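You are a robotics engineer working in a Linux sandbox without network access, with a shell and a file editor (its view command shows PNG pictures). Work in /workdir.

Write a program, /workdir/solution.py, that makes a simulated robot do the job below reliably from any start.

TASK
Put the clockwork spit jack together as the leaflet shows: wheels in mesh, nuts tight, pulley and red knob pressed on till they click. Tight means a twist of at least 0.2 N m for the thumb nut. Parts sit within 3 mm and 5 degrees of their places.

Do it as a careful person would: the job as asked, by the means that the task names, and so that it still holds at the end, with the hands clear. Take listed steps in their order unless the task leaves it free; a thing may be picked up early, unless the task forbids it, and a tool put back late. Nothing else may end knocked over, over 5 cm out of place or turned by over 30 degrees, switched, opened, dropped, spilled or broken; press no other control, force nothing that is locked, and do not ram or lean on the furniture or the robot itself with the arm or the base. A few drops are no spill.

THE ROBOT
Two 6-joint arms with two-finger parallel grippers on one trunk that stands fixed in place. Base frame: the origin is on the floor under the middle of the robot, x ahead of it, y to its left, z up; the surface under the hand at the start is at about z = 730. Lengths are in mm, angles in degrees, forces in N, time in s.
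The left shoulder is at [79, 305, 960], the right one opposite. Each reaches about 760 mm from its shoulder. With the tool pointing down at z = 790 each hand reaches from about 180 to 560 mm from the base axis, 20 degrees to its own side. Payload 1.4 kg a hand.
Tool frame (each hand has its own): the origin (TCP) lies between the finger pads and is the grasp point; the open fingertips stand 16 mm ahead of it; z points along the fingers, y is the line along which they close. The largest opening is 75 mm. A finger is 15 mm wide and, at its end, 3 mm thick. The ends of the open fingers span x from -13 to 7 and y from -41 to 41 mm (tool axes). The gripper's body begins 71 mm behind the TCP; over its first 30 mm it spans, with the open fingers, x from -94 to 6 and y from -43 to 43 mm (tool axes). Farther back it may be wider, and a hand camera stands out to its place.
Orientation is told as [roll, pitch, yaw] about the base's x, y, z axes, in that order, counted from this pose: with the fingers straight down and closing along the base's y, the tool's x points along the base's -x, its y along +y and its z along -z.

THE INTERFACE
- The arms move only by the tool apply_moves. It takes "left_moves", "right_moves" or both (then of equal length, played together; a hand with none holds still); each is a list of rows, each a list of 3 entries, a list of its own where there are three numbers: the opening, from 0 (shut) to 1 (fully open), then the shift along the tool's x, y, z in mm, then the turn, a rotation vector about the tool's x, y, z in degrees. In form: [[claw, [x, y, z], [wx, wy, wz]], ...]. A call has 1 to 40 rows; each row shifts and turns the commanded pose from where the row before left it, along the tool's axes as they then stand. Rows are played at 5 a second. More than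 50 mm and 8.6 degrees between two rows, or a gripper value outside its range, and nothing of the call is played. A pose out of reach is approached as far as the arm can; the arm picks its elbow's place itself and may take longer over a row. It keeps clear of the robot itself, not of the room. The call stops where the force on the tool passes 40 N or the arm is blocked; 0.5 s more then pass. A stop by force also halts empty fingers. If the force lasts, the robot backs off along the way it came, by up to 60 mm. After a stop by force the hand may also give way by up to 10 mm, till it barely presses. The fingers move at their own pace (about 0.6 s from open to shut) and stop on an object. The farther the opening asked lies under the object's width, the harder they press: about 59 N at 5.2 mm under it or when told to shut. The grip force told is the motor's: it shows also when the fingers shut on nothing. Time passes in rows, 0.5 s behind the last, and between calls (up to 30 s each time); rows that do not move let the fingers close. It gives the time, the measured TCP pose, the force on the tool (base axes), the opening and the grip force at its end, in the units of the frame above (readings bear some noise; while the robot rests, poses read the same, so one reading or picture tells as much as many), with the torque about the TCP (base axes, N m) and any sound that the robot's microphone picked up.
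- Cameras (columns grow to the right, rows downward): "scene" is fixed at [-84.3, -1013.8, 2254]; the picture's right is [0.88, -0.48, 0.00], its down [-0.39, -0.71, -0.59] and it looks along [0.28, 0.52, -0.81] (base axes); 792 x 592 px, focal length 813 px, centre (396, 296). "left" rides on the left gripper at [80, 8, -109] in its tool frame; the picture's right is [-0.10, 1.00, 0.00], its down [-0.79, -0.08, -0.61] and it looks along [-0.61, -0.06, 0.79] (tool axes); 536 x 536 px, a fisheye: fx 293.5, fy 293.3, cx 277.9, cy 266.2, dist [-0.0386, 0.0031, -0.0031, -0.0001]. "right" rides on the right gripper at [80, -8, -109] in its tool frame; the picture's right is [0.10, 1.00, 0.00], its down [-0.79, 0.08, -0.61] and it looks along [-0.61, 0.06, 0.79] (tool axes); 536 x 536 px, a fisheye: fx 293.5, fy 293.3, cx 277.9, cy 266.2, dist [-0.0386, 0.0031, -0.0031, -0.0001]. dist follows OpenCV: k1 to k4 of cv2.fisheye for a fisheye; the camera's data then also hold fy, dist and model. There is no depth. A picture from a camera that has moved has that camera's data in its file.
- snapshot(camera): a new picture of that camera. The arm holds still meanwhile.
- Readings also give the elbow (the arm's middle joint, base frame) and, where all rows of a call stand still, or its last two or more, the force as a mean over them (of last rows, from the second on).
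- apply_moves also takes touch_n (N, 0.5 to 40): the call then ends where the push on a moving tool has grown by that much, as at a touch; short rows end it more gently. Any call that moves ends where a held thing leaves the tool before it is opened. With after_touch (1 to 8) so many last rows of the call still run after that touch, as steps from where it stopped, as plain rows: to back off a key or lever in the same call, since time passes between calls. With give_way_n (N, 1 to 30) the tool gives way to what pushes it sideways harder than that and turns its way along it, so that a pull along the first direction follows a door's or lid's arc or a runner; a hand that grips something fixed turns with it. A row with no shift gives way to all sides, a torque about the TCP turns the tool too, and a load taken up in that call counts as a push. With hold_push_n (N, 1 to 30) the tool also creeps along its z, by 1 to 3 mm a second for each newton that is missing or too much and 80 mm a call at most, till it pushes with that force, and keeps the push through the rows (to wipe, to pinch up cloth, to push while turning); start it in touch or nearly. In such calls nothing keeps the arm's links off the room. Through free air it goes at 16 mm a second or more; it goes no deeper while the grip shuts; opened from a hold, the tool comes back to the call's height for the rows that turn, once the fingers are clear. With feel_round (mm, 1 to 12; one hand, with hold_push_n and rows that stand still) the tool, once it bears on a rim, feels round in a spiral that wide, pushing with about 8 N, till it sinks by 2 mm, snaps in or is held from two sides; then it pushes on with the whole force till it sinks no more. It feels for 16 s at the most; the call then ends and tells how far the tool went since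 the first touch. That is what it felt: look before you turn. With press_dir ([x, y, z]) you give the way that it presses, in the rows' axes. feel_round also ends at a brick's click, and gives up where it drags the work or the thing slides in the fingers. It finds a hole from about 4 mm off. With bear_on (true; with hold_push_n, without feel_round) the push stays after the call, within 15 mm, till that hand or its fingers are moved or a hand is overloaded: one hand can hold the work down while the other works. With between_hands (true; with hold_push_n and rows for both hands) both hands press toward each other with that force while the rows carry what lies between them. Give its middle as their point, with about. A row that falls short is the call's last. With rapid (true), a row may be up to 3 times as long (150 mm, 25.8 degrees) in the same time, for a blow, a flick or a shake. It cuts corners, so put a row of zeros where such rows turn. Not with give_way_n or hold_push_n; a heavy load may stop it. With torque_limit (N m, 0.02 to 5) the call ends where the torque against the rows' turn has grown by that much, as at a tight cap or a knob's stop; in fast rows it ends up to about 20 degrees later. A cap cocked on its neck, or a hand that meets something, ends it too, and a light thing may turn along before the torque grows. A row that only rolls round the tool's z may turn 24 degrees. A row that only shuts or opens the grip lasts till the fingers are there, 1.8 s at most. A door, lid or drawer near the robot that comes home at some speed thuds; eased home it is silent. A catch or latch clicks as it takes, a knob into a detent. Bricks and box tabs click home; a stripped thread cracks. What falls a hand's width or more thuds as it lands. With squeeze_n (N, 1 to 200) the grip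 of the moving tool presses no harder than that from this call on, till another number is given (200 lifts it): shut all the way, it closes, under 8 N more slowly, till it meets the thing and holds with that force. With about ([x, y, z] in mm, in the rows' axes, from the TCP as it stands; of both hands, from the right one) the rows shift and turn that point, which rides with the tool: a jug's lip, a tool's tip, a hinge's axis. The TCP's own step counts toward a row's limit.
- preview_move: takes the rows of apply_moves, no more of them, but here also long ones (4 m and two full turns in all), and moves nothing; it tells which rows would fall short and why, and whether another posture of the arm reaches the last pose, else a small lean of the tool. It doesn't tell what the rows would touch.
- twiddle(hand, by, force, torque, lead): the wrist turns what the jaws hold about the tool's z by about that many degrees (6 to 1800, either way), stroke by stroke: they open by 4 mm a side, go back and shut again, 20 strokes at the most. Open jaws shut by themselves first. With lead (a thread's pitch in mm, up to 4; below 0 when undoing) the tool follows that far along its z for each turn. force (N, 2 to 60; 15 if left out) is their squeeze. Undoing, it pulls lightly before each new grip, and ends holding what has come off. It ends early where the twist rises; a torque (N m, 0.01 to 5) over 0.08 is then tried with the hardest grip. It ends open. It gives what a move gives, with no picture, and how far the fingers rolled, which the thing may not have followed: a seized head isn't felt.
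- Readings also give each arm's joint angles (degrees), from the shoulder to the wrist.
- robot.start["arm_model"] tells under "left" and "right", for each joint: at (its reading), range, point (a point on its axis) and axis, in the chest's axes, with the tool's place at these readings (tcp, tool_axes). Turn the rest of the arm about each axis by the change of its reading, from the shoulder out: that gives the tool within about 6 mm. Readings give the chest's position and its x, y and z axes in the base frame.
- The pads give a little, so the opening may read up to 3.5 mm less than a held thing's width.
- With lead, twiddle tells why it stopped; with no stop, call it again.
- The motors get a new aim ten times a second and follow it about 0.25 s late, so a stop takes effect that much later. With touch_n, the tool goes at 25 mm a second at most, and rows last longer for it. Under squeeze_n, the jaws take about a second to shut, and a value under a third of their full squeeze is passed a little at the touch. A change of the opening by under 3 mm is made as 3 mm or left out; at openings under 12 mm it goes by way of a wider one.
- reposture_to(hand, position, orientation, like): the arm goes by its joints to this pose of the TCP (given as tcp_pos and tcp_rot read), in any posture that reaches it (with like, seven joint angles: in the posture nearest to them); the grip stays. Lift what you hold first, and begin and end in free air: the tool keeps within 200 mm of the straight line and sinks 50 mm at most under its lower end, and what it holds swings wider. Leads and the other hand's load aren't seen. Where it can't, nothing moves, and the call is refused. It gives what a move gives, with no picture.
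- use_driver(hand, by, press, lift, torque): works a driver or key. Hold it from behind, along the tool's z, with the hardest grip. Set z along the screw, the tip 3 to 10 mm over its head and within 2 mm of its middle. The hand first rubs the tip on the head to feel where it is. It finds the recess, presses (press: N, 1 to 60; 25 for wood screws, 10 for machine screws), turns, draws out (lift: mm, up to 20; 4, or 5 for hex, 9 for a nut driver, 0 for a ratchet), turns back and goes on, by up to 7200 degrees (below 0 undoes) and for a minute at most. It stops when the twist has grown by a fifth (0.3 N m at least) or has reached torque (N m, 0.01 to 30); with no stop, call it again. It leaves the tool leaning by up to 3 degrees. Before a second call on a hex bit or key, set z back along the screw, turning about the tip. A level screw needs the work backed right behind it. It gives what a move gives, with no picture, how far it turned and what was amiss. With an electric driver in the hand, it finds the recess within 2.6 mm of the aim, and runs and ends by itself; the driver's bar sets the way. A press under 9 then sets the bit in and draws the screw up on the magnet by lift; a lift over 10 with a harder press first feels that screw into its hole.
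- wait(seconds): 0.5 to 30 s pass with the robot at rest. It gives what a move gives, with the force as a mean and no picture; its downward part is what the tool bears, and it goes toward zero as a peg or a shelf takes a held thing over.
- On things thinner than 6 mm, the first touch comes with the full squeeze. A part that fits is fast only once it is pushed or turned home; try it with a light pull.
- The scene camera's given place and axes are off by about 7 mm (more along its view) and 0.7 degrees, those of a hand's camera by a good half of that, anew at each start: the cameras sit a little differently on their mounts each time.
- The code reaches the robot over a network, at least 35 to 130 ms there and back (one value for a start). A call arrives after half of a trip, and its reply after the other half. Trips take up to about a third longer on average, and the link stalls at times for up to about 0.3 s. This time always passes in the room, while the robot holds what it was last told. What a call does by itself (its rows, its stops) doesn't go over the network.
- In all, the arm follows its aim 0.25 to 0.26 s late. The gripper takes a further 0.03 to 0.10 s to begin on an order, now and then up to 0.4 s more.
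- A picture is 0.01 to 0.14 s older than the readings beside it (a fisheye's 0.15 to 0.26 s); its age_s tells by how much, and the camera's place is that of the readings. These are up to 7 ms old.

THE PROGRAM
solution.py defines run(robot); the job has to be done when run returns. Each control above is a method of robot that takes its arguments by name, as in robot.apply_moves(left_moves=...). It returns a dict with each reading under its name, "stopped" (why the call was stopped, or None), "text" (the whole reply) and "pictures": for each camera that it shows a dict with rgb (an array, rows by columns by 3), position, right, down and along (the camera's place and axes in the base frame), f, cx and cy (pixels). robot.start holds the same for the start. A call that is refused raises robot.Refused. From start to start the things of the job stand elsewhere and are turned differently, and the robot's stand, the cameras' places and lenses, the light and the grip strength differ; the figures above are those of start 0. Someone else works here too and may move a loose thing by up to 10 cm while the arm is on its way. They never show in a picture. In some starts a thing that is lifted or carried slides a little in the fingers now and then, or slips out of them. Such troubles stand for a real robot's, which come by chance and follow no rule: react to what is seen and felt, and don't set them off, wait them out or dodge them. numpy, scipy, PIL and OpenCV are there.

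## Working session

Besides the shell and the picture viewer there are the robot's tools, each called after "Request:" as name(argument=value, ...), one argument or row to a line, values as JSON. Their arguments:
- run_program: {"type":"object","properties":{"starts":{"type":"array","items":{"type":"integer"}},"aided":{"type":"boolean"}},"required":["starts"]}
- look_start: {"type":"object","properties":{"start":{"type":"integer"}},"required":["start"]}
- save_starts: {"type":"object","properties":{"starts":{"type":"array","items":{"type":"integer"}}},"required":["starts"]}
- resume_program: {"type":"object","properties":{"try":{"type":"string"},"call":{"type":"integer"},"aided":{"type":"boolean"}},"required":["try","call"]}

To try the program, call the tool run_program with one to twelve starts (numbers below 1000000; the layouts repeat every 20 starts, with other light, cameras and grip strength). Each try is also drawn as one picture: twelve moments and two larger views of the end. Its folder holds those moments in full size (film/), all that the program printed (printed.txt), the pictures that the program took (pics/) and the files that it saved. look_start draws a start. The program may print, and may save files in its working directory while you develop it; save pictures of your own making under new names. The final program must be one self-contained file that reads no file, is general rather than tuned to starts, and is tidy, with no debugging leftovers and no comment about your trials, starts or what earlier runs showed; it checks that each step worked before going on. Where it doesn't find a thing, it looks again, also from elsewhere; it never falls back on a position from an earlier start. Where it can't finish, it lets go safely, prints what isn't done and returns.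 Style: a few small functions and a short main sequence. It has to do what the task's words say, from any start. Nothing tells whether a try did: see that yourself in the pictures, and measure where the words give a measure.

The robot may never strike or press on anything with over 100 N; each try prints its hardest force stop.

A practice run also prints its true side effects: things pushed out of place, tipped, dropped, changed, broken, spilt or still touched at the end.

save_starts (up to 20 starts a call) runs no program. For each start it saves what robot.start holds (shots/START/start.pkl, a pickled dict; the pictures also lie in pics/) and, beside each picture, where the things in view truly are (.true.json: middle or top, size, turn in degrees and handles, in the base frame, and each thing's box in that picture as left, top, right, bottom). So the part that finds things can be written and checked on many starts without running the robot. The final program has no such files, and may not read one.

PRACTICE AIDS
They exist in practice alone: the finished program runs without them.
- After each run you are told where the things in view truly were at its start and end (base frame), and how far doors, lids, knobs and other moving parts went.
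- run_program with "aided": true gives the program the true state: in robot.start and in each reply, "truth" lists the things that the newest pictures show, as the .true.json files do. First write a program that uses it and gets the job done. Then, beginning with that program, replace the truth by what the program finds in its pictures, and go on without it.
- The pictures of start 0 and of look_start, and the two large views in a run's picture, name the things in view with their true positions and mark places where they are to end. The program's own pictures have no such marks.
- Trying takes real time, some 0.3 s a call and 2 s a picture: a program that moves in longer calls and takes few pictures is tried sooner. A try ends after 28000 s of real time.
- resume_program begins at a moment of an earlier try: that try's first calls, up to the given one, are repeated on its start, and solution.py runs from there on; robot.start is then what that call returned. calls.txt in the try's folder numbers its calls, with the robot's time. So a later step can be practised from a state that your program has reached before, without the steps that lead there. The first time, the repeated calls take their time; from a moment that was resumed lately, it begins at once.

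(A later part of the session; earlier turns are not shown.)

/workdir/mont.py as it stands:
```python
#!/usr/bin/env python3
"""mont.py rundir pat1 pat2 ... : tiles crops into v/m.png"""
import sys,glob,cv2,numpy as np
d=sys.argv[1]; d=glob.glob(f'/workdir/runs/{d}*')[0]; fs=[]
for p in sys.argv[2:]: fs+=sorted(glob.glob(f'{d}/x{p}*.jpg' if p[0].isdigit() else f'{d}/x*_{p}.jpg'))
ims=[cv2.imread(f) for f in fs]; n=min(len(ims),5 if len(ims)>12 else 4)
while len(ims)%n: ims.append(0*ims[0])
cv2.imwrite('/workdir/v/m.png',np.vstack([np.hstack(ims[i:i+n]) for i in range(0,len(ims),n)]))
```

Request:
run_program(
  starts=[0,1,6,9,13,17],
  aided=true,
)

```text
start 0: the program ran to its end; ended at 346 s after 100 calls; force stops 0; side effects: none; picture: runs/031_start0/film.png
truly, at the start (base frame, mm): jack frame middle [506.0, -123.0, 790.0], turned -90.0 degrees; spring barrel middle [534.0, 59.0, 769.0], turned 95.0 degrees; large wheel middle [504.0, 150.0, 777.0], turned 170.0 degrees; small wheel middle [356.0, 267.0, 757.0], turned 138.0 degrees; fan fly middle [454.0, 313.0, 769.0], turned -59.0 degrees; steel pillar middle [509.0, 269.0, 770.0], turned 65.0 degrees; steel pillar middle [563.0, 271.0, 770.0], turned -155.0 degrees; steel pillar middle [336.0, 195.0, 737.0], turned -91.0 degrees; brass bridge middle [534.0, -449.0, 776.0], turned -90.0 degrees; ratchet middle [365.0, 27.0, 745.0], turned -48.0 degrees; steel pawl middle [442.0, 158.0, 746.0], turned -13.0 degrees; winding key middle [413.0, -364.0, 763.0], turned -173.0 degrees; bronze bell middle [466.0, -293.0, 757.0], turned -90.0 degrees; thumb nut middle [378.0, -236.0, 749.0], turned -47.0 degrees; thumb nut middle [384.0, -552.0, 749.0], turned -147.0 degrees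; thumb nut middle [394.0, -105.0, 749.0], turned 161.0 degrees
truly, at the end (base frame, mm): jack frame middle [506.0, -123.0, 790.0], turned -90.0 degrees; spring barrel middle [534.0, 59.0, 769.0], turned 95.0 degrees; large wheel middle [504.0, 150.0, 777.0], turned 170.0 degrees; small wheel middle [356.0, 267.0, 757.0], turned 138.0 degrees; fan fly middle [454.0, 313.0, 769.0], turned -59.0 degrees; steel pillar middle [509.0, 269.0, 770.0], turned 65.0 degrees; steel pillar middle [563.0, 271.0, 770.0], turned -155.0 degrees; steel pillar middle [336.0, 195.0, 737.0], turned -91.0 degrees; brass bridge middle [534.0, -449.0, 776.0], turned -90.0 degrees; ratchet middle [365.0, 27.0, 745.0], turned -48.0 degrees; steel pawl middle [442.0, 158.0, 746.0], turned -13.0 degrees; winding key middle [413.0, -364.0, 763.0], turned -173.0 degrees; bronze bell middle [466.0, -293.0, 757.0], turned -90.0 degrees; thumb nut middle [378.0, -236.0, 749.0], turned -47.0 degrees; thumb nut middle [384.0, -552.0, 749.0], turned -147.0 degrees; thumb nut middle [394.0, -105.0, 749.0], turned 161.0 degrees
Not done, as there is no free way for the hand: spring barrel, large wheel, small wheel, fly, pillar, pillar, pillar, bridge, thumb nut, thumb nut, thumb nut, ratchet, pawl, key, pulley, bell, red knob

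start 1: the program ran to its end; ended at 2165 s after 1103 calls; force stops 0; side effects: none; picture: runs/031_start1/film.png
truly, at the start (base frame, mm): jack frame middle [576.0, 194.0, 790.0], turned 87.0 degrees; spring barrel middle [570.0, 363.0, 769.0], turned -173.0 degrees; large wheel middle [474.0, 625.0, 766.0], turned -105.0 degrees; small wheel middle [618.0, 475.0, 769.0], turned 92.0 degrees; fan fly middle [427.0, 269.0, 769.0], turned 142.0 degrees; steel pillar middle [382.0, 573.0, 737.0], turned -90.0 degrees; steel pillar middle [408.0, 533.0, 758.0], turned 79.0 degrees; steel pillar middle [499.0, 444.0, 770.0], turned 3.0 degrees; brass bridge middle [584.0, -149.0, 776.0], turned -90.0 degrees; ratchet middle [546.0, 549.0, 746.0], turned 139.0 degrees; steel pawl middle [470.0, 118.0, 746.0], turned 179.0 degrees; winding key middle [496.0, -19.0, 763.0], turned 46.0 degrees; bronze bell middle [440.0, 180.0, 757.0], turned -22.0 degrees; thumb nut middle [497.0, -110.0, 749.0], turned -172.0 degrees; thumb nut middle [423.0, -106.0, 749.0], turned 66.0 degrees; thumb nut middle [430.0, 78.0, 749.0], turned 178.0 degrees
truly, at the end (base frame, mm): jack frame middle [315.0, -8.0, 778.0], turned -91.0 degrees; spring barrel middle [315.0, 45.0, 771.0], turned 139.0 degrees; large wheel middle [324.0, 5.0, 779.0], turned 66.0 degrees; small wheel middle [308.0, -26.0, 770.0], turned -43.0 degrees; fan fly middle [319.0, -55.0, 771.0], turned 105.0 degrees; steel pillar middle [313.0, -98.0, 771.0], turned -56.0 degrees; steel pillar middle [275.0, 80.0, 771.0], turned -20.0 degrees; steel pillar middle [355.0, 80.0, 771.0], turned -63.0 degrees; brass bridge middle [315.0, -8.0, 821.0], turned -91.0 degrees; ratchet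 middle [315.0, 45.0, 808.0], turned -6.0 degrees; steel pawl middle [305.0, 65.0, 808.0], turned -116.0 degrees; winding key middle [315.0, 45.0, 834.0], turned 89.0 degrees; bronze bell middle [315.0, -51.0, 823.0], turned -61.0 degrees; thumb nut middle [314.0, -98.0, 811.0], turned 179.0 degrees; thumb nut middle [276.0, 81.0, 811.0], turned 173.0 degrees; thumb nut middle [356.0, 80.0, 811.0], turned 148.0 degrees

start 6: the program ran to its end; ended at 2071 s after 957 calls; force stops 0; side effects: none; picture: runs/031_start6/film.png
truly, at the start (base frame, mm): jack frame middle [555.0, 76.0, 790.0], turned -94.0 degrees; spring barrel middle [566.0, 237.0, 769.0], turned 180.0 degrees; large wheel middle [451.0, 363.0, 777.0], turned -113.0 degrees; small wheel middle [629.0, 324.0, 769.0], turned -56.0 degrees; fan fly middle [417.0, 453.0, 769.0], turned 124.0 degrees; steel pillar middle [432.0, 261.0, 770.0], turned 116.0 degrees; steel pillar middle [564.0, 485.0, 770.0], turned -139.0 degrees; steel pillar middle [512.0, 465.0, 770.0], turned 160.0 degrees; brass bridge middle [580.0, -240.0, 776.0], turned -90.0 degrees; ratchet middle [446.0, 158.0, 746.0], turned 20.0 degrees; steel pawl middle [600.0, 438.0, 746.0], turned 11.0 degrees; winding key middle [488.0, -264.0, 763.0], turned 104.0 degrees; bronze bell middle [512.0, -84.0, 757.0], turned -90.0 degrees; thumb nut middle [404.0, 65.0, 740.0], turned 161.0 degrees; thumb nut middle [426.0, 14.0, 749.0], turned 95.0 degrees; thumb nut middle [462.0, -185.0, 749.0], turned 77.0 degrees
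truly, at the end (base frame, mm): jack frame middle [288.0, -3.0, 778.0], turned -90.0 degrees; spring barrel middle [288.0, 50.0, 771.0], turned 153.0 degrees; large wheel middle [297.0, 10.0, 779.0], turned 151.0 degrees; small wheel middle [281.0, -21.0, 770.0], turned -172.0 degrees; steel pillar middle [327.0, 86.0, 771.0], turned 115.0 degrees; steel pillar middle [288.0, -92.0, 771.0], turned 102.0 degrees; steel pillar middle [248.0, 85.0, 771.0], turned 70.0 degrees; brass bridge middle [288.0, -3.0, 821.0], turned -90.0 degrees; ratchet middle [288.0, 51.0, 808.0], turned 1.0 degrees; steel pawl middle [277.0, 71.0, 808.0], turned -115.0 degrees; winding key middle [288.0, 51.0, 834.0], turned -90.0 degrees; bronze bell middle [288.0, -47.0, 823.0], turned -5.0 degrees; thumb nut middle [247.0, 85.0, 811.0], turned -98.0 degrees; thumb nut middle [327.0, 86.0, 811.0], turned 88.0 degrees; thumb nut middle [288.0, -93.0, 811.0], turned 122.0 degrees; boxwood pulley middle [297.0, 10.0, 812.0], turned -127.0 degrees

start 9: the program ran to its end; ended at 1205 s after 473 calls; force stops 0; side effects: none; picture: runs/031_start9/film.png
truly, at the start (base frame, mm): jack frame middle [506.0, 127.0, 790.0], turned -90.0 degrees; spring barrel middle [558.0, 306.0, 769.0], turned -17.0 degrees; large wheel middle [362.0, 195.0, 766.0], turned 137.0 degrees; small wheel middle [457.0, 397.0, 769.0], turned 111.0 degrees; fan fly middle [448.0, 294.0, 769.0], turned -60.0 degrees; steel pillar middle [471.0, 465.0, 770.0], turned 174.0 degrees; steel pillar middle [513.0, 575.0, 758.0], turned -17.0 degrees; steel pillar middle [329.0, 382.0, 737.0], turned 89.0 degrees; brass bridge middle [534.0, -199.0, 776.0], turned -90.0 degrees; ratchet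 middle [403.0, 29.0, 746.0], turned 122.0 degrees; steel pawl middle [390.0, 320.0, 746.0], turned 20.0 degrees; winding key middle [371.0, -266.0, 763.0], turned 150.0 degrees; bronze bell middle [466.0, -43.0, 757.0], turned -90.0 degrees; thumb nut middle [391.0, 91.0, 749.0], turned -6.0 degrees; thumb nut middle [422.0, -329.0, 737.0], turned 63.0 degrees; thumb nut middle [452.0, -132.0, 749.0], turned -157.0 degrees
truly, at the end (base frame, mm): jack frame middle [276.0, 3.0, 778.0], turned -90.0 degrees; spring barrel middle [276.0, 56.0, 771.0], turned -118.0 degrees; large wheel middle [285.0, 16.0, 779.0], turned 77.0 degrees; small wheel middle [269.0, -15.0, 770.0], turned 3.0 degrees; fan fly middle [281.0, -44.0, 771.0], turned -75.0 degrees; steel pillar middle [316.0, 91.0, 771.0], turned 155.0 degrees; steel pillar middle [236.0, 91.0, 771.0], turned -158.0 degrees; steel pillar middle [318.0, -304.0, 758.0], turned 44.0 degrees; brass bridge middle [534.0, -199.0, 776.0], turned -90.0 degrees; ratchet middle [403.0, 29.0, 746.0], turned 122.0 degrees; steel pawl middle [390.0, 320.0, 746.0], turned 20.0 degrees; winding key middle [371.0, -266.0, 763.0], turned 151.0 degrees; bronze bell middle [466.0, -43.0, 757.0], turned -90.0 degrees; thumb nut middle [391.0, 91.0, 749.0], turned -6.0 degrees; thumb nut middle [422.0, -329.0, 737.0], turned 63.0 degrees; thumb nut middle [452.0, -132.0, 749.0], turned -156.0 degrees
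solution.py:937: RuntimeWarning: divide by zero encountered in divide
  slant = rays[..., :2] / rays[..., 2:]
Not done, as no grasp brings the pillar to its place: pillar, bridge, thumb nut, thumb nut, thumb nut, ratchet, pawl, key, pulley, bell, red knob

start 13: the program ran to its end; ended at 2196 s after 1035 calls; force stops 0; side effects: none; picture: runs/031_start13/film.png
truly, at the start (base frame, mm): jack frame middle [506.0, -23.0, 790.0], turned -90.0 degrees; spring barrel middle [489.0, 155.0, 769.0], turned -90.0 degrees; large wheel middle [469.0, 247.0, 777.0], turned -90.0 degrees; small wheel middle [584.0, 221.0, 769.0], turned 133.0 degrees; fan fly middle [416.0, 355.0, 769.0], turned 105.0 degrees; steel pillar middle [401.0, 202.0, 770.0], turned 177.0 degrees; steel pillar middle [460.0, 414.0, 770.0], turned 67.0 degrees; steel pillar middle [474.0, 335.0, 770.0], turned -135.0 degrees; brass bridge middle [534.0, -349.0, 776.0], turned -90.0 degrees; ratchet middle [557.0, 315.0, 746.0], turned -61.0 degrees; steel pawl middle [555.0, 374.0, 746.0], turned 53.0 degrees; winding key middle [426.0, -473.0, 751.0], turned -156.0 degrees; bronze bell middle [466.0, -193.0, 757.0], turned -90.0 degrees; thumb nut middle [359.0, -430.0, 740.0], turned -80.0 degrees; thumb nut middle [358.0, -108.0, 740.0], turned 75.0 degrees; thumb nut middle [383.0, 22.0, 749.0], turned -4.0 degrees
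truly, at the end (base frame, mm): jack frame middle [276.0, 39.0, 778.0], turned -91.0 degrees; spring barrel middle [277.0, 92.0, 771.0], turned -137.0 degrees; large wheel middle [285.0, 52.0, 779.0], turned -154.0 degrees; small wheel middle [268.0, 21.0, 770.0], turned 27.0 degrees; steel pillar middle [317.0, 127.0, 771.0], turned 110.0 degrees; steel pillar middle [237.0, 128.0, 771.0], turned 126.0 degrees; brass bridge middle [276.0, 39.0, 821.0], turned -91.0 degrees; ratchet middle [277.0, 92.0, 808.0], turned 180.0 degrees; steel pawl middle [267.0, 113.0, 808.0], turned -117.0 degrees; winding key middle [277.0, 92.0, 834.0], turned -91.0 degrees; bronze bell middle [275.0, -5.0, 823.0], turned -49.0 degrees; thumb nut middle [274.0, -51.0, 811.0], turned -41.0 degrees; thumb nut middle [237.0, 128.0, 811.0], turned 16.0 degrees; thumb nut middle [317.0, 126.0, 811.0], turned -23.0 degrees; boxwood pulley middle [285.0, 52.0, 812.0], turned -174.0 degrees; bell knob middle [275.0, -4.0, 846.0], turned -110.0 degrees

start 17: the program ran to its end; ended at 2501 s after 1186 calls; force stops 0; side effects: none; picture: runs/031_start17/film.png
truly, at the start (base frame, mm): jack frame middle [556.0, 177.0, 790.0], turned -90.0 degrees; spring barrel middle [588.0, 355.0, 769.0], turned 13.0 degrees; large wheel middle [431.0, 624.0, 766.0], turned 70.0 degrees; small wheel middle [576.0, 563.0, 769.0], turned 13.0 degrees; fan fly middle [434.0, 268.0, 769.0], turned -5.0 degrees; steel pillar middle [631.0, 466.0, 770.0], turned -162.0 degrees; steel pillar middle [424.0, 550.0, 770.0], turned 151.0 degrees; steel pillar middle [492.0, 584.0, 770.0], turned 161.0 degrees; brass bridge middle [584.0, -149.0, 776.0], turned -90.0 degrees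; ratchet middle [441.0, 421.0, 746.0], turned 156.0 degrees; steel pawl middle [504.0, 328.0, 746.0], turned -142.0 degrees; winding key middle [499.0, -49.0, 763.0], turned -132.0 degrees; bronze bell middle [433.0, 174.0, 757.0], turned -123.0 degrees; thumb nut middle [409.0, -25.0, 742.0], turned 16.0 degrees; thumb nut middle [404.0, -100.0, 737.0], turned -71.0 degrees; thumb nut middle [454.0, -218.0, 749.0], turned 12.0 degrees
truly, at the end (base frame, mm): jack frame middle [283.0, 0.0, 778.0], turned -90.0 degrees; spring barrel middle [284.0, 53.0, 771.0], turned -75.0 degrees; large wheel middle [292.0, 13.0, 779.0], turned -53.0 degrees; small wheel middle [276.0, -18.0, 770.0], turned -137.0 degrees; steel pillar middle [243.0, 88.0, 771.0], turned 89.0 degrees; steel pillar middle [323.0, 88.0, 771.0], turned 72.0 degrees; steel pillar middle [283.0, -90.0, 771.0], turned 70.0 degrees; brass bridge middle [284.0, 0.0, 821.0], turned -90.0 degrees; ratchet middle [283.0, 53.0, 808.0], turned 0.0 degrees; steel pawl middle [272.0, 74.0, 808.0], turned -114.0 degrees; winding key middle [283.0, 53.0, 834.0], turned -90.0 degrees; bronze bell middle [284.0, -44.0, 823.0], turned -163.0 degrees; thumb nut middle [323.0, 88.0, 811.0], turned -29.0 degrees; thumb nut middle [243.0, 88.0, 811.0], turned -42.0 degrees; thumb nut middle [283.0, -90.0, 811.0], turned 44.0 degrees; boxwood pulley middle [292.0, 13.0, 812.0], turned -168.0 degrees
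```

```bash
cd /workdir; for s in 0 1 6 9 13 17; do echo "--- $s"; grep -E "TROUBLE|CRASH|SLID|!!|=====" runs/031_start$s/log.txt | grep -v "torque" | cut -c1-170 | sed -E 's/clock //; s/ MB [0-9]+//' | awk '/=====/{printf "%s%s ", $4,$1; next}{print "\n  " $0}' ; echo; done
```

```text
--- 0
bring_frame[89] 
  [100] ## TROUBLE there is no free way for the hand

  [100] ## TROUBLE there is no free way for the hand

  [100] ## TROUBLE there is no free way for the hand

  [100] ## TROUBLE there is no free way for the hand

  [100] ## TROUBLE there is no free way for the hand

  [100] ## TROUBLE there is no free way for the hand

  [100] ## TROUBLE there is no free way for the hand

  [100] ## TROUBLE there is no free way for the hand
finished[100] 
--- 1
bring_frame[87] s0[109] s1[146] s2[177] s3[199] s4[239] s5[264] s6[306] s7[362] s8[392] s9[554] s10[681] s11[940] s12[969] s13[996] s14[1031] 
  [1053] r 1  [319.4, 2.2, 820.7] F [0.1, 0.8, 18.2] M [0.0, 0.08, 0.03] w 28.9 57.2 !! heard: snap
s15[1057] s16[1078] 
  [1098] r 1  [311.0, -52.5, 857.4] F [1.3, -0.1, 16.0] M [-0.03, 0.06, 0.04] w 12.5 56.8 !! heard: snap
finished[1103] 
--- 6
bring_frame[89] s0[108] s1[143] s2[163] s3[194] s4[220] s5[242] s6[269] s7[300] s8[338] s9[501] s10[648] s11[782] s12[810] s13[836] s14[858] 
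  [875] r 1  [296.7, 14.3, 822.3] F [-0.7, -1.1, 18.3] M [-0.02, -0.04, -0.02] w 28.6 54.6 !! heard: snap
s15[879] 
  [882] ## TROUBLE the bell isn't where it was

  [891] ## TROUBLE the bell isn't where it was
s16[920] 
  [952] r 1  [287.1, -42.5, 855.0] F [0.6, -0.5, 18.6] M [0.06, 0.05, 0.0] w 12.9 54.6 !! heard: snap
finished[957] 
--- 9
bring_frame[88] s0[107] s1[132] s2[152] s3[173] s4[206] 
  [216] ## TROUBLE the pillar isn't where it was

  [224] ## TROUBLE the pillar isn't where it was
s5[251] 
  [269] ## in hand (23, array([-0.4,  0.1,  0.7,  0.1, -0.4, -0.1])) (43, array([-5.7, -0.3,  3.4,  0.1, -7.7,  0. ])) SLID
s6[319] 
  [358] ## TROUBLE the pillar isn't where it was

  [367] ## TROUBLE the pillar isn't where it was

  [463] ## TROUBLE the pillar isn't where it was

  [471] ## TROUBLE no grasp brings the pillar to its place

  [471] ## TROUBLE no grasp brings the pillar to its place

  [471] ## TROUBLE no grasp brings the pillar to its place

  [471] ## TROUBLE no grasp brings the pillar to its place

  [471] ## TROUBLE no grasp brings the pillar to its place
finished[473] 
--- 13
bring_frame[89] s0[109] s1[142] s2[164] s3[190] s4[220] s5[242] s6[275] s7[299] s8[333] s9[480] 
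  [504] ## in hand (30, array([-0.2, -0.1,  0.3,  0.1, -0.8,  0. ])) (52, array([ 1.4, -0.2, -0.3, -0. ,  8.3,  0.1])) SLID
s10[677] s11[810] s12[843] s13[865] s14[909] 
  [930] r 1  [289.9, 38.3, 819.0] F [-0.9, -0.3, 16.0] M [-0.03, 0.03, -0.03] w 28.6 57.9 !! heard: snap
s15[934] s16[954] 
  [1030] r 1  [279.8, -18.6, 852.6] F [-1.8, -1.3, 16.1] M [0.02, -0.1, 0.03] w 12.4 58.2 !! heard: snap
finished[1035] 
--- 17
bring_frame[93] s0[114] s1[144] s2[169] s3[192] s4[223] s5[248] s6[279] s7[308] s8[341] s9[513] s10[652] s11[825] s12[846] s13[872] 
  [876] ## TROUBLE the key isn't where it was
s14[926] 
  [945] ## in hand (15, array([-0.2, -0. ,  0.2, -0.1, -0.1,  0. ])) (27, array([ -0.2,  -0.1,   9.2,   0.1, -11.1,   0. ])) SLID

  [948] ## in hand (34, array([ 0.1, -0.3,  0.1,  0.1, -0.7, -0.1])) (81, array([ -2. ,  -0.5,  -9.9,   0. , -24.4,  -0.2])) SLID

  [1008] ## TROUBLE the pulley doesn't click

  [1054] r 1  [295.0, 6.4, 824.8] F [-1.1, -0.9, 16.3] M [0.06, 0.01, -0.02] w 28.8 59.9 !! heard: snap
s15[1058] s16[1082] 
  [1142] ## TROUBLE the red knob doesn't find its peg

  [1181] l 1  [283.4, -39.0, 854.3] F [-1.7, 1.6, 17.9] M [0.01, 0.07, 0.02] w 12.7 59.7 !! heard: snap
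finished[1186] 
```

View /workdir/runs/031_start1/film.png

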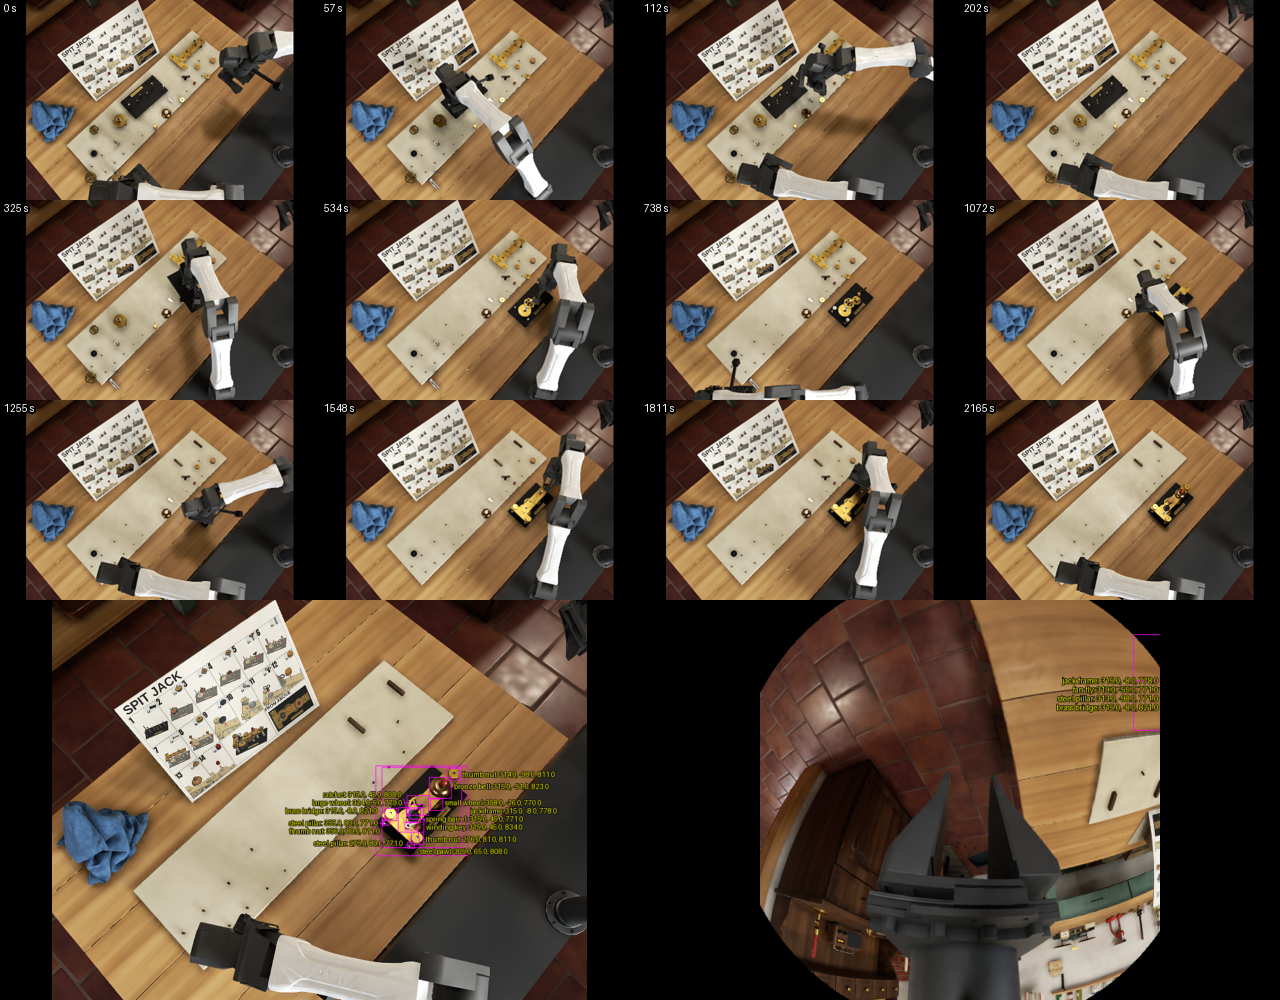

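```bash
cd /workdir; awk -F'[][]' '$2>=88' runs/031_start0/log.txt | cut -c1-220 | head -40; grep found runs/031_start0/log.txt | cut -c1-100; cat dev.py | head -60
```

```text
[88] l 28  [538.9, 321.6, 897.1] F [1.0, 0.1, -0.4] M [0.0, 0.0, 0.02] w 75.1 0.0 
[89] ## found bridge 1024 [ 526.8 -446.8  776.2] 0
[89] ## found spring barrel 267 [523.7  61.7 769.8] 0
[89] ## found bell 212 [ 457.7 -291.1  756.5] 0
[89] ## found large wheel 171 [493.3 152.8 777.5] 0
[89] ## found key 174 [ 404.9 -362.5  763. ] 0
[89] ## found pulley 148 [ 432.1 -419.4  748.4] 0
[89] ## found fly 129 [442.3 316.  770.2] 0
[89] ## found pillar 135 [551.5 274.5 770. ] 0
[89] ## found pillar 130 [497.4 272.2 770.3] 0
[89] ## found thumb nut 110 [ 384.4 -104.   749.7] 0
[89] ## found thumb nut 105 [ 376.8 -551.5  749.6] 0
[89] ## found thumb nut 92 [ 369.1 -235.   749.1] 0
[89] ## found pawl 88 [430.5 160.7 746.8] 0
[89] ## found small wheel 61 [344.1 269.1 758.8] 0
[89] ## found pillar 40 [324.3 195.5 739.3] 87
[89] ## found red knob 55 [ 362.2 -499.3  750.2] 0
[89] ## found ratchet 44 [354.8  28.6 745.4] 49
[89] ## ===== bring_frame clock 272.0 cpu 83 MB 331 21:51
[90] l 40  [350.8, 5.3, 853.9] F [-1.0, 1.2, -0.2] M [0.0, -0.02, -0.01] w 75.1 0.1 
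[91] l 7  [337.4, -14.7, 805.9] F [0.0, -0.3, -0.1] M [0.02, 0.04, 0.0] w 75.1 0.1 
[93] l 33  [398.0, 11.9, 814.8] F [0.8, -0.1, 1.1] M [0.07, 0.0, -0.01] w 75.1 0.1 
[95] l 27  [360.7, -16.9, 821.6] F [2.2, -2.4, 0.1] M [0.01, 0.05, -0.02] w 75.1 0.1 
[97] l 26  [394.4, 20.0, 819.1] F [0.4, 0.3, 0.8] M [0.04, 0.01, -0.03] w 75.1 0.0 
[98] ## inspect ratchet 39 ((1.9137670402517033, 1.5559604157877), 48)
[98] ## plan ratchet 48 cost 2.1 1.2 1
[99] l 40  [407.4, 343.2, 925.4] F [2.3, -0.6, 0.6] M [0.01, 0.04, 0.0] w 75.1 0.0 
[100] l 21  [312.4, 478.6, 939.1] F [2.6, 0.1, 1.0] M [-0.01, 0.04, 0.02] w 75.1 0.0 
[100] ## TROUBLE there is no free way for the hand
[100] ## plan ratchet 48 cost 2.1 1.2 1
[100] ## TROUBLE there is no free way for the hand
[100] ## plan ratchet 48 cost 2.1 1.2 1
[100] ## TROUBLE there is no free way for the hand
[100] ## plan ratchet 48 cost 2.1 1.2 1
[100] ## TROUBLE there is no free way for the hand
[100] ## plan ratchet 48 cost 2.1 1.2 1
[100] ## TROUBLE there is no free way for the hand
[100] ## plan ratchet 48 cost 2.1 1.2 1
[100] ## TROUBLE there is no free way for the hand
[100] ## plan ratchet 48 cost 2.1 1.2 1
[89] ## found bridge 1024 [ 526.8 -446.8  776.2] 0
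[89] ## found spring barrel 267 [523.7  61.7 769.8] 0
[89] ## found bell 212 [ 457.7 -291.1  756.5] 0
[89] ## found large wheel 171 [493.3 152.8 777.5] 0
[89] ## found key 174 [ 404.9 -362.5  763. ] 0
[89] ## found pulley 148 [ 432.1 -419.4  748.4] 0
[89] ## found fly 129 [442.3 316.  770.2] 0
[89] ## found pillar 135 [551.5 274.5 770. ] 0
[89] ## found pillar 130 [497.4 272.2 770.3] 0
[89] ## found thumb nut 110 [ 384.4 -104.   749.7] 0
[89] ## found thumb nut 105 [ 376.8 -551.5  749.6] 0
[89] ## found thumb nut 92 [ 369.1 -235.   749.1] 0
[89] ## found pawl 88 [430.5 160.7 746.8] 0
[89] ## found small wheel 61 [344.1 269.1 758.8] 0
[89] ## found pillar 40 [324.3 195.5 739.3] 87
[89] ## found red knob 55 [ 362.2 -499.3  750.2] 0
[89] ## found ratchet 44 [354.8  28.6 745.4] 49
import glob,pickle,sys,json,time
import numpy as np,cv2
np.set_printoptions(precision=2,suppress=True,linewidth=200)
import os
try: os.remove("/workdir/v/m.png")
except OSError: pass
for _f in sorted(glob.glob('/workdir/src/[0-8]*.py')): exec(compile(open(_f).read(),_f,'exec'))
def crop(v,c,half=50,scale=5,things=(),blockers=(),gamma=0.75,aspect=1.0,dots=True):
    """upright pinhole crop around world point c with model edges drawn"""
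    c=np.array(c,float); z=unit(c-v.eye); x=unit(np.cross(z,UP)) if abs(z[2])<0.97 else unit(np.cross(z,-v.T[:3,1])*-1); y=np.cross(z,x)
    H=int(2*half*scale); W=int(H*aspect)
    a,b=np.meshgrid((np.arange(W)-W/2)/scale,(np.arange(H)-H/2)/scale)
    im=cv2.remap(v.rgb,v.project(c+a[...,None]*x+b[...,None]*y).astype(np.float32),None,cv2.INTER_CUBIC)
    im=(255*(im/255)**gamma).astype(np.uint8); L=np.linalg.norm(c-v.eye)
    for k,(s,T) in enumerate(things):
        P=v.trace(s,T,[t for j,t in enumerate(things) if j!=k]+list(blockers),2.0)[0]-v.eye
        for p in P:
            u=int(round((p@x/(p@z)*L*scale+W/2))); w=int(round((p@y/(p@z)*L*scale+H/2)))
            if 0<=u<W-1 and 0<=w<H-1: im[w:w+(2 if scale>3 else 1),u:u+(2 if scale>3 else 1)]=[(0,255,0),(255,0,255),(0,255,255),(255,0,0)][k%4]
    return im
def tile(ims,cols,out='/workdir/v/m.png',labels=None):
    h=max(i.shape[0] for i in ims); w=max(i.shape[1] for i in ims); W=np.zeros((h*((len(ims)+cols-1)//cols),w*min(cols,len(ims)),3),np.uint8)
    for k,i in enumerate(ims):
        W[k//cols*h:k//cols*h+i.shape[0],k%cols*w:k%cols*w+i.shape[1]]=i
        if labels is not None: cv2.putText(W,str(labels[k]),(k%cols*w+2,k//cols*h+12),0,0.42,(255,255,0),1)
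    cv2.imwrite(out,W[...,::-1])
def edge_ids(shape,T,eye,spacing):
    a,b,n1,n2=shape.edges.transpose(1,0,2); look=carry(inverse(T),eye)-a
    one,two=(look*n1).sum(1)>0,(look*n2).sum(1)>0; ids=np.nonzero((one!=two)|(shape.sharp&one))[0]
    ends=np.cumsum(np.linalg.norm(np.cross((b-a)[ids],unit(look[ids])),axis=1)); at=np.arange(spacing/2,ends[-1],spacing); i=np.searchsorted(ends,at)
    return ids[i],1-(ends[i]-at)/np.diff(np.r_[0,ends])[i]
def fit_dims(make,x,obs,blurs=(2,1.5,1,1,.7,.7,.7),prior=2.0,free=None,cams=False):
    """make(x)->Shape ; obs: list of [T, [views], dof(6)] ; fits x and each T (and view poses if cams)"""
    x=np.array(x,float); x0=x.copy(); n=len(x); free=np.arange(n) if free is None else np.array(free)
    for blur in blurs:
        m=len(free); cache={}
        def shapes(key):
            if key not in cache:
                mk=(lambda y:make(y)) if key is None else (lambda y:make(y,key))
                S=mk(x); cache[key]=S,[(mk(x+0.01*np.eye(n)[j]).edges[:,:2]-S.edges[:,:2])*100 for j in free]
            return cache[key]
        groups=[(o,[v]) for o in obs for v in o[1]] if cams else [(o,o[1]) for o in obs]
        Hs=np.eye(m)/prior**2; gs=(x0-x)[free]/prior**2; back=[]; tot=[0,0]
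        for o,vs in groups:
            T=o[0]; H=np.zeros((m+6,m+6)); g=np.zeros(m+6)
            for v in vs:
                S,dS=shapes(getattr(v,'key',None))
                size=np.linalg.norm(carry(T,S.middle)-v.eye)/v.focal[0]; ids,sh=edge_ids(S,T,v.eye,2*size)
                P=carry(T,S.edges[ids,0]*(1-sh[:,None])+S.edges[ids,1]*sh[:,None]); ok=v.sees(P,[(S,T)]+list(o[3] if len(o)>3 else []))
                if getattr(v,'ok',None) is not None: ok&=sample(v.ok,v.project(P)[None])[0]>250
                if ok.sum()<8: continue
                ids,sh=ids[ok],sh[ok]; P=P[ok]; al=unit(S.edges[ids,1]-S.edges[ids,0])@T[:3,:3].T
                px=v.project(P); rt=v.project(P+0.01*np.eye(3)[:,None])*100-px*100; nr=unit(np.einsum('kni,nk->ni',rt,al))[:,::-1]*[1,-1]; rt=np.einsum('kni,ni->nk',rt,nr)
                off,cl=v.edges_near(px,nr,int(3*blur+1)); od=cl*np.exp(-.5*(off/blur)**2); w=od.sum(1)/(od.sum(1)+.25); ms=(od*off).sum(1)/(od.sum(1)+1e-9)
                Jd=np.array([(((d[ids,0]*(1-sh[:,None])+d[ids,1]*sh[:,None])@T[:3,:3].T)*rt).sum(1) for d in dS]).reshape(m,len(ids)).T
                J=np.c_[Jd,rt,np.radians(np.cross(P-T[:3,3],rt))]; sc=J.T*w/(2*blur)**2; H+=sc@J; g+=sc@ms; tot[0]+=od.max(1).sum(); tot[1]+=len(P)
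            H[m:,m:]+=np.diag(1/np.array(o[2],float)**2); Hi=np.linalg.inv(H[m:,m:])
            Hs+=H[:m,:m]-H[:m,m:]@Hi@H[m:,:m]; gs+=g[:m]-H[:m,m:]@Hi@g[m:]; back.append((o,vs,Hi,H[m:,:m],g[m:]))
        dx=np.linalg.solve(Hs,gs); x[free]+=dx
        for o,vs,Hi,B,g in back:
```

```bash
cd /workdir && awk -F'[][]' '$2>=206 && $2<=471' runs/031_start9/log.txt | grep "##" | grep -vE "slide|jack|'at'| at " | cut -c1-200 | head -120
```

```text
[206] ## height fly 1 [(0.3, -0.1), (0.32, 1.3), (0.17, 5.8), (0.16, 10.0), (0.17, 11.5)] [-0.1  0.6  1.3 -0.6 -0.2  0. ]
[206] ## ===== s4 clock 501.3 cpu 71 MB 340 21:53
[214] ## inspect pillar 21 ((0.7927721079547452, 1.7916055944961398), 90)
[214] ## plan pillar 90 cost 3.8 10.8 28
[216] ## approach pillar left 0 False 15.6 [-12.    0.   48.5] [ 0.9  0.  -0.3]
[216] ## TROUBLE the pillar isn't where it was
[224] ## inspect pillar 0 False
[224] ## TROUBLE the pillar isn't where it was
[224] ## plan pillar 0 cost 1.1 0.4 1
[226] ## approach pillar left 109 [-1.6 -1.2 -0.1  0.  -0.  -0. ] 15.6 [-1.2  0.  48.9] [ 0.2  0.  -1. ]
[231] ## in hand (55, array([-0.4,  0.1, -0. ,  0.1,  0. , -0.1])) (58, array([-0.7,  0. ,  0.5, -0. ,  0.3,  0. ])) 
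[231] ## next True 0.5 0
[231] ## next True 0.5 0
[233] ## in hand (41, array([ 0. ,  0.1, -0.1, -0. , -0.1,  0. ])) (41, array([ 0.5,  0.2, -0.9, -0.1, -0.4,  0. ])) 
[237] ## tap [0. 0.] 0.0 [-2.   2.9 -0.1] [-1.4  1.   5.5] 0.0
[242] ## tap [0. 0.] -0.1 [ 0.6  0.6 -9.8] [0.3 0.3 0.3] 20490.79
[247] ## end [ 0.3  0.4 -0.1  0.2 -0.   0.2]
[251] ## height pillar 1 [(0.33, -0.2), (0.24, 3.7), (0.26, 5.1), (0.07, 8.1), (0.1, 12.3)] [ 0.1  0.3 -0.2 -0.1 -0.1 -0.3]
[251] ## ===== s5 clock 602.5 cpu 77 MB 343 21:54
[251] ## plan pillar 0 cost 1.2 0.9 1
[254] ## approach pillar left 103 [-1.3 -1.6  0.1  0.   0.   0. ] 15.6 [-2.4  0.  48.6] [ 0.3  0.  -0.9]
[266] ## in hand (50, array([-0.4,  0. , -0. ,  0.1, -0.2, -0. ])) (47, array([-0.3,  0. , -0. , -0. , -0.1,  0. ])) 
[266] ## next True 0.9 0
[266] ## next True 0.9 0
[269] ## in hand (23, array([-0.4,  0.1,  0.7,  0.1, -0.4, -0.1])) (43, array([-5.7, -0.3,  3.4,  0.1, -7.7,  0. ])) SLID
[274] ## tap [0. 0.] -0.0 [-1.3  0.6 -1.9] [1.4 0.3 6.7] 0.03
[278] ## tap [ 0.  -1.5] -1.4 [ 0.5 -2.1 -1.9] [0.4 0.4 6.7] 0.0
[282] ## tap [0.5 0. ] -1.8 [-0.2  0.9 -1.7] [-0.5  0.8  7.1] 0.0
[286] ## tap [-1.  -1.5] -1.8 [ 0.1 -2.3 -1.8] [-1.   0.7  6.5] 0.0
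[290] ## tap [1.5 0. ] -1.8 [ 2.5 -2.1 -1.8] [-0.8  1.4  6.1] 0.0
[294] ## tap [-1.5 -1.5] -1.8 [-0.6 -2.  -1.8] [0.1 0.2 7.4] 0.0
[297] ## tap [1.5 0. ] -1.8 [ 2.8 -0.7 -1.8] [ 1.1 -1.5  7.9] 0.0
[300] ## tap [1.  0.5] -1.8 [ 1.1  0.8 -1.7] [ 0.8 -0.3  9. ] 0.0
[304] ## tap [-2.5 -1.5] -1.8 [-2.8 -1.8 -1.9] [0.4 0.6 6.6] 0.0
[308] ## tap [-0.5 -4.5] -1.8 [ -0.4  -4.7 -11.5] [0.6 0.8 0.3] 6402.27
[315] ## end [-0.1 -3.  -1.8  0.5 -0.3  0.1]
[319] ## height pillar 1 [(0.34, -0.3), (0.32, 3.7), (0.32, 5.2), (0.16, 9.7), (0.21, 11.2)] [-0.3 -0.  -0.3 -0.1  0.1 -0.2]
[319] ## ===== s6 clock 704.2 cpu 79 MB 343 21:55
[328] ## review pawl 44
[328] ## found pillar 36 [285.8 449.2 738.2] 89
[336] ## inspect pillar 36 ((0.7450405806888022, 0.32261257086673467), 89)
[336] ## plan pillar 89 cost 4.9 6.1 28
[338] ## approach pillar left 53 [-0.2  0.9  0.2 -0.   0.  -2.5] 15.8 [-10.7   0.   61. ] [ 0.9  0.  -0.5]
[346] ## in hand (43, array([ 0. , -2.1, -0.4,  0.8,  0.4, -0.8])) (42, array([-0.3, -2.2, -0.1,  0.8, -2.5, -0.8])) 
[346] ## next False 6.1 0
[349] ## in hand (4, array([-0.1,  0.2,  0.1, -0.2, -0.1, -0.9])) (8, array([ 17. ,   0.5, -15.4,  -0.1,  18.1,   0.3])) 
[351] ## down [ 3.4 -4.4 -0.2 -1.  -0.6 -0. ] [-0.6  1.6  1.7]
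[354] ## plan pillar 0 cost 1.1 0.5 1
[358] ## approach pillar right 3 [ 2.1 -2.6  0.1  0.1 -0.   0. ] 15.6 [-1.2  0.  48.9] [ 0.2  0.  -1. ]
[358] ## TROUBLE the pillar isn't where it was
[367] ## inspect pillar 9 ((2.5869594403759457, 0.1132186183632431), 0)
[367] ## TROUBLE the pillar isn't where it was
[375] ## review key 98
[375] ## review thumb nut 73
[375] ## review red knob 64
[451] ## review bridge 896
[451] ## review bell 203
[451] ## review thumb nut 91
[451] ## review key 92
[451] ## review thumb nut 83
[451] ## review ratchet 50
[451] ## review pawl 59
[451] ## review pulley 79
[451] ## review thumb nut 77
[451] ## review red knob 58
[451] ## review bridge 896
[451] ## review bell 203
[451] ## review thumb nut 91
[451] ## review key 92
[451] ## review thumb nut 83
[451] ## review ratchet 50
[451] ## review pawl 59
[451] ## review pulley 79
[451] ## review thumb nut 77
[451] ## review red knob 58
[451] ## found pillar 18 [ 552.  -309.2  740.4] 87
[461] ## inspect pillar 23 ((7.773197029769102, 2.808646080418965), 89)
[461] ## plan pillar 89 cost 13.8 14.1 28
[463] ## approach pillar right 15 [ 5.1  3.9 -0.2  0.   0.2  0.5] 15.8 [-13.6   0.   52.1] [1.  0.  0.2]
[463] ## TROUBLE the pillar isn't where it was
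[471] ## inspect pillar 22 ((5.813572709255367, 1.5165992417750378), 90)
[471] ## plan pillar 90 cost inf inf 28
[471] ## TROUBLE no grasp brings the pillar to its place
[471] ## plan pillar 90 cost inf inf 28
[471] ## TROUBLE no grasp brings the pillar to its place
[471] ## plan pillar 90 cost inf inf 28
[471] ## TROUBLE no grasp brings the pillar to its place
[471] ## plan pillar 90 cost inf inf 28
[471] ## TROUBLE no grasp brings the pillar to its place
[471] ## plan pillar 90 cost inf inf 28
[471] ## TROUBLE no grasp brings the pillar to its place
```

```bash
cd /workdir && python3 mont.py 031_start9 0216 0224 0269 0336 0338 0346 0349 0358 0367 0461 0463 0471; awk -F'[][]' '$2>=336 && $2<=358' runs/031_start9/log.txt | cut -c1-200
```

```text
[336] ## inspect pillar 36 ((0.7450405806888022, 0.32261257086673467), 89)
[336] ## plan pillar 89 cost 4.9 6.1 28
[337] l 21  [314.3, 444.5, 774.3] F [-1.6, -0.4, 0.1] M [-0.01, 0.03, 0.01] w 29.5 0.1 
[338] ## approach pillar left 53 [-0.2  0.9  0.2 -0.   0.  -2.5] 15.8 [-10.7   0.   61. ] [ 0.9  0.  -0.5]
[339] l 2  [314.9, 444.5, 764.3] F [-0.4, 0.1, 0.5] M [0.01, -0.02, 0.02] w 29.5 0.1 
[340] l 4  [313.3, 446.0, 757.2] F [-3.4, -3.5, 6.4] M [0.08, -0.47, -0.21] w 29.3 0.0 
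[341] l 2  [313.4, 446.4, 757.6] F [-1.8, -2.4, 5.5] M [0.09, -0.4, -0.09] w 29.3 0.1 
[342] l 2  [313.3, 446.5, 757.5] F [2.0, -1.4, 7.4] M [0.12, -0.6, -0.07] w 29.3 0.0 
[343] l 2  [313.3, 446.2, 757.4] F [0.6, -1.5, 7.3] M [0.11, -0.57, -0.19] w 29.3 0.0 
[343] ## at [ 0.8  0.7 -6.1] [-0.6  1.  -0.3 -1.9 -0.1 -0.3]
[344] l 1 {'squeeze_n': 60} [314.5, 450.1, 756.1] F [1.4, 0.7, 7.8] M [0.0, -0.51, -0.02] w 13.8 52.1 
[345] l 3  [315.0, 445.2, 763.0] F [0.7, 0.8, -1.5] M [0.01, -0.02, -0.05] w 13.8 52.6 
[346] ## in hand (43, array([ 0. , -2.1, -0.4,  0.8,  0.4, -0.8])) (42, array([-0.3, -2.2, -0.1,  0.8, -2.5, -0.8])) 
[346] ## next False 6.1 0
[347] l 40  [468.7, -93.4, 867.3] F [-2.1, 2.8, -0.3] M [0.01, -0.04, -0.01] w 13.8 51.6 
[348] l 21  [310.9, -289.2, 807.7] F [0.1, 0.5, 0.3] M [0.03, 0.0, -0.04] w 13.8 52.2 
[349] ## in hand (4, array([-0.1,  0.2,  0.1, -0.2, -0.1, -0.9])) (8, array([ 17. ,   0.5, -15.4,  -0.1,  18.1,   0.3])) 
[350] l 2  [312.3, -287.7, 798.5] F [1.2, -0.5, 2.0] M [0.06, 0.01, -0.01] w 13.8 51.6 
[351] l 5  [312.5, -289.5, 791.9] F [-0.6, 1.6, 1.7] M [0.07, 0.03, -0.02] w 13.8 52.4 
[351] ## down [ 3.4 -4.4 -0.2 -1.  -0.6 -0. ] [-0.6  1.6  1.7]
[352] l 1  [315.8, -288.4, 792.2] F [-1.0, 2.3, 0.5] M [-0.03, 0.01, 0.01] w 13.8 52.3 
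[353] l 1  [316.1, -288.4, 792.5] F [-0.1, 0.2, 0.5] M [0.04, 0.0, 0.0] w 29.8 0.0 
[354] l 5  [316.3, -287.2, 809.2] F [-0.3, -0.1, -1.0] M [-0.04, 0.0, 0.01] w 29.8 0.1 
[354] ## plan pillar 0 cost 1.1 0.5 1
[355] l 40  [472.5, 340.9, 904.2] F [2.4, 0.1, 0.2] M [0.03, -0.01, -0.02] w 29.8 0.0 
[356] l 16  [298.5, 472.0, 929.9] F [1.7, 1.1, 0.2] M [-0.01, -0.02, 0.01] w 29.8 0.0 
[357] r 22  [315.6, -299.1, 807.4] F [0.4, -1.2, 0.5] M [0.02, 0.04, 0.0] w 29.5 0.1 
[358] ## approach pillar right 3 [ 2.1 -2.6  0.1  0.1 -0.   0. ] 15.6 [-1.2  0.  48.9] [ 0.2  0.  -1. ]
[358] ## TROUBLE the pillar isn't where it was
```

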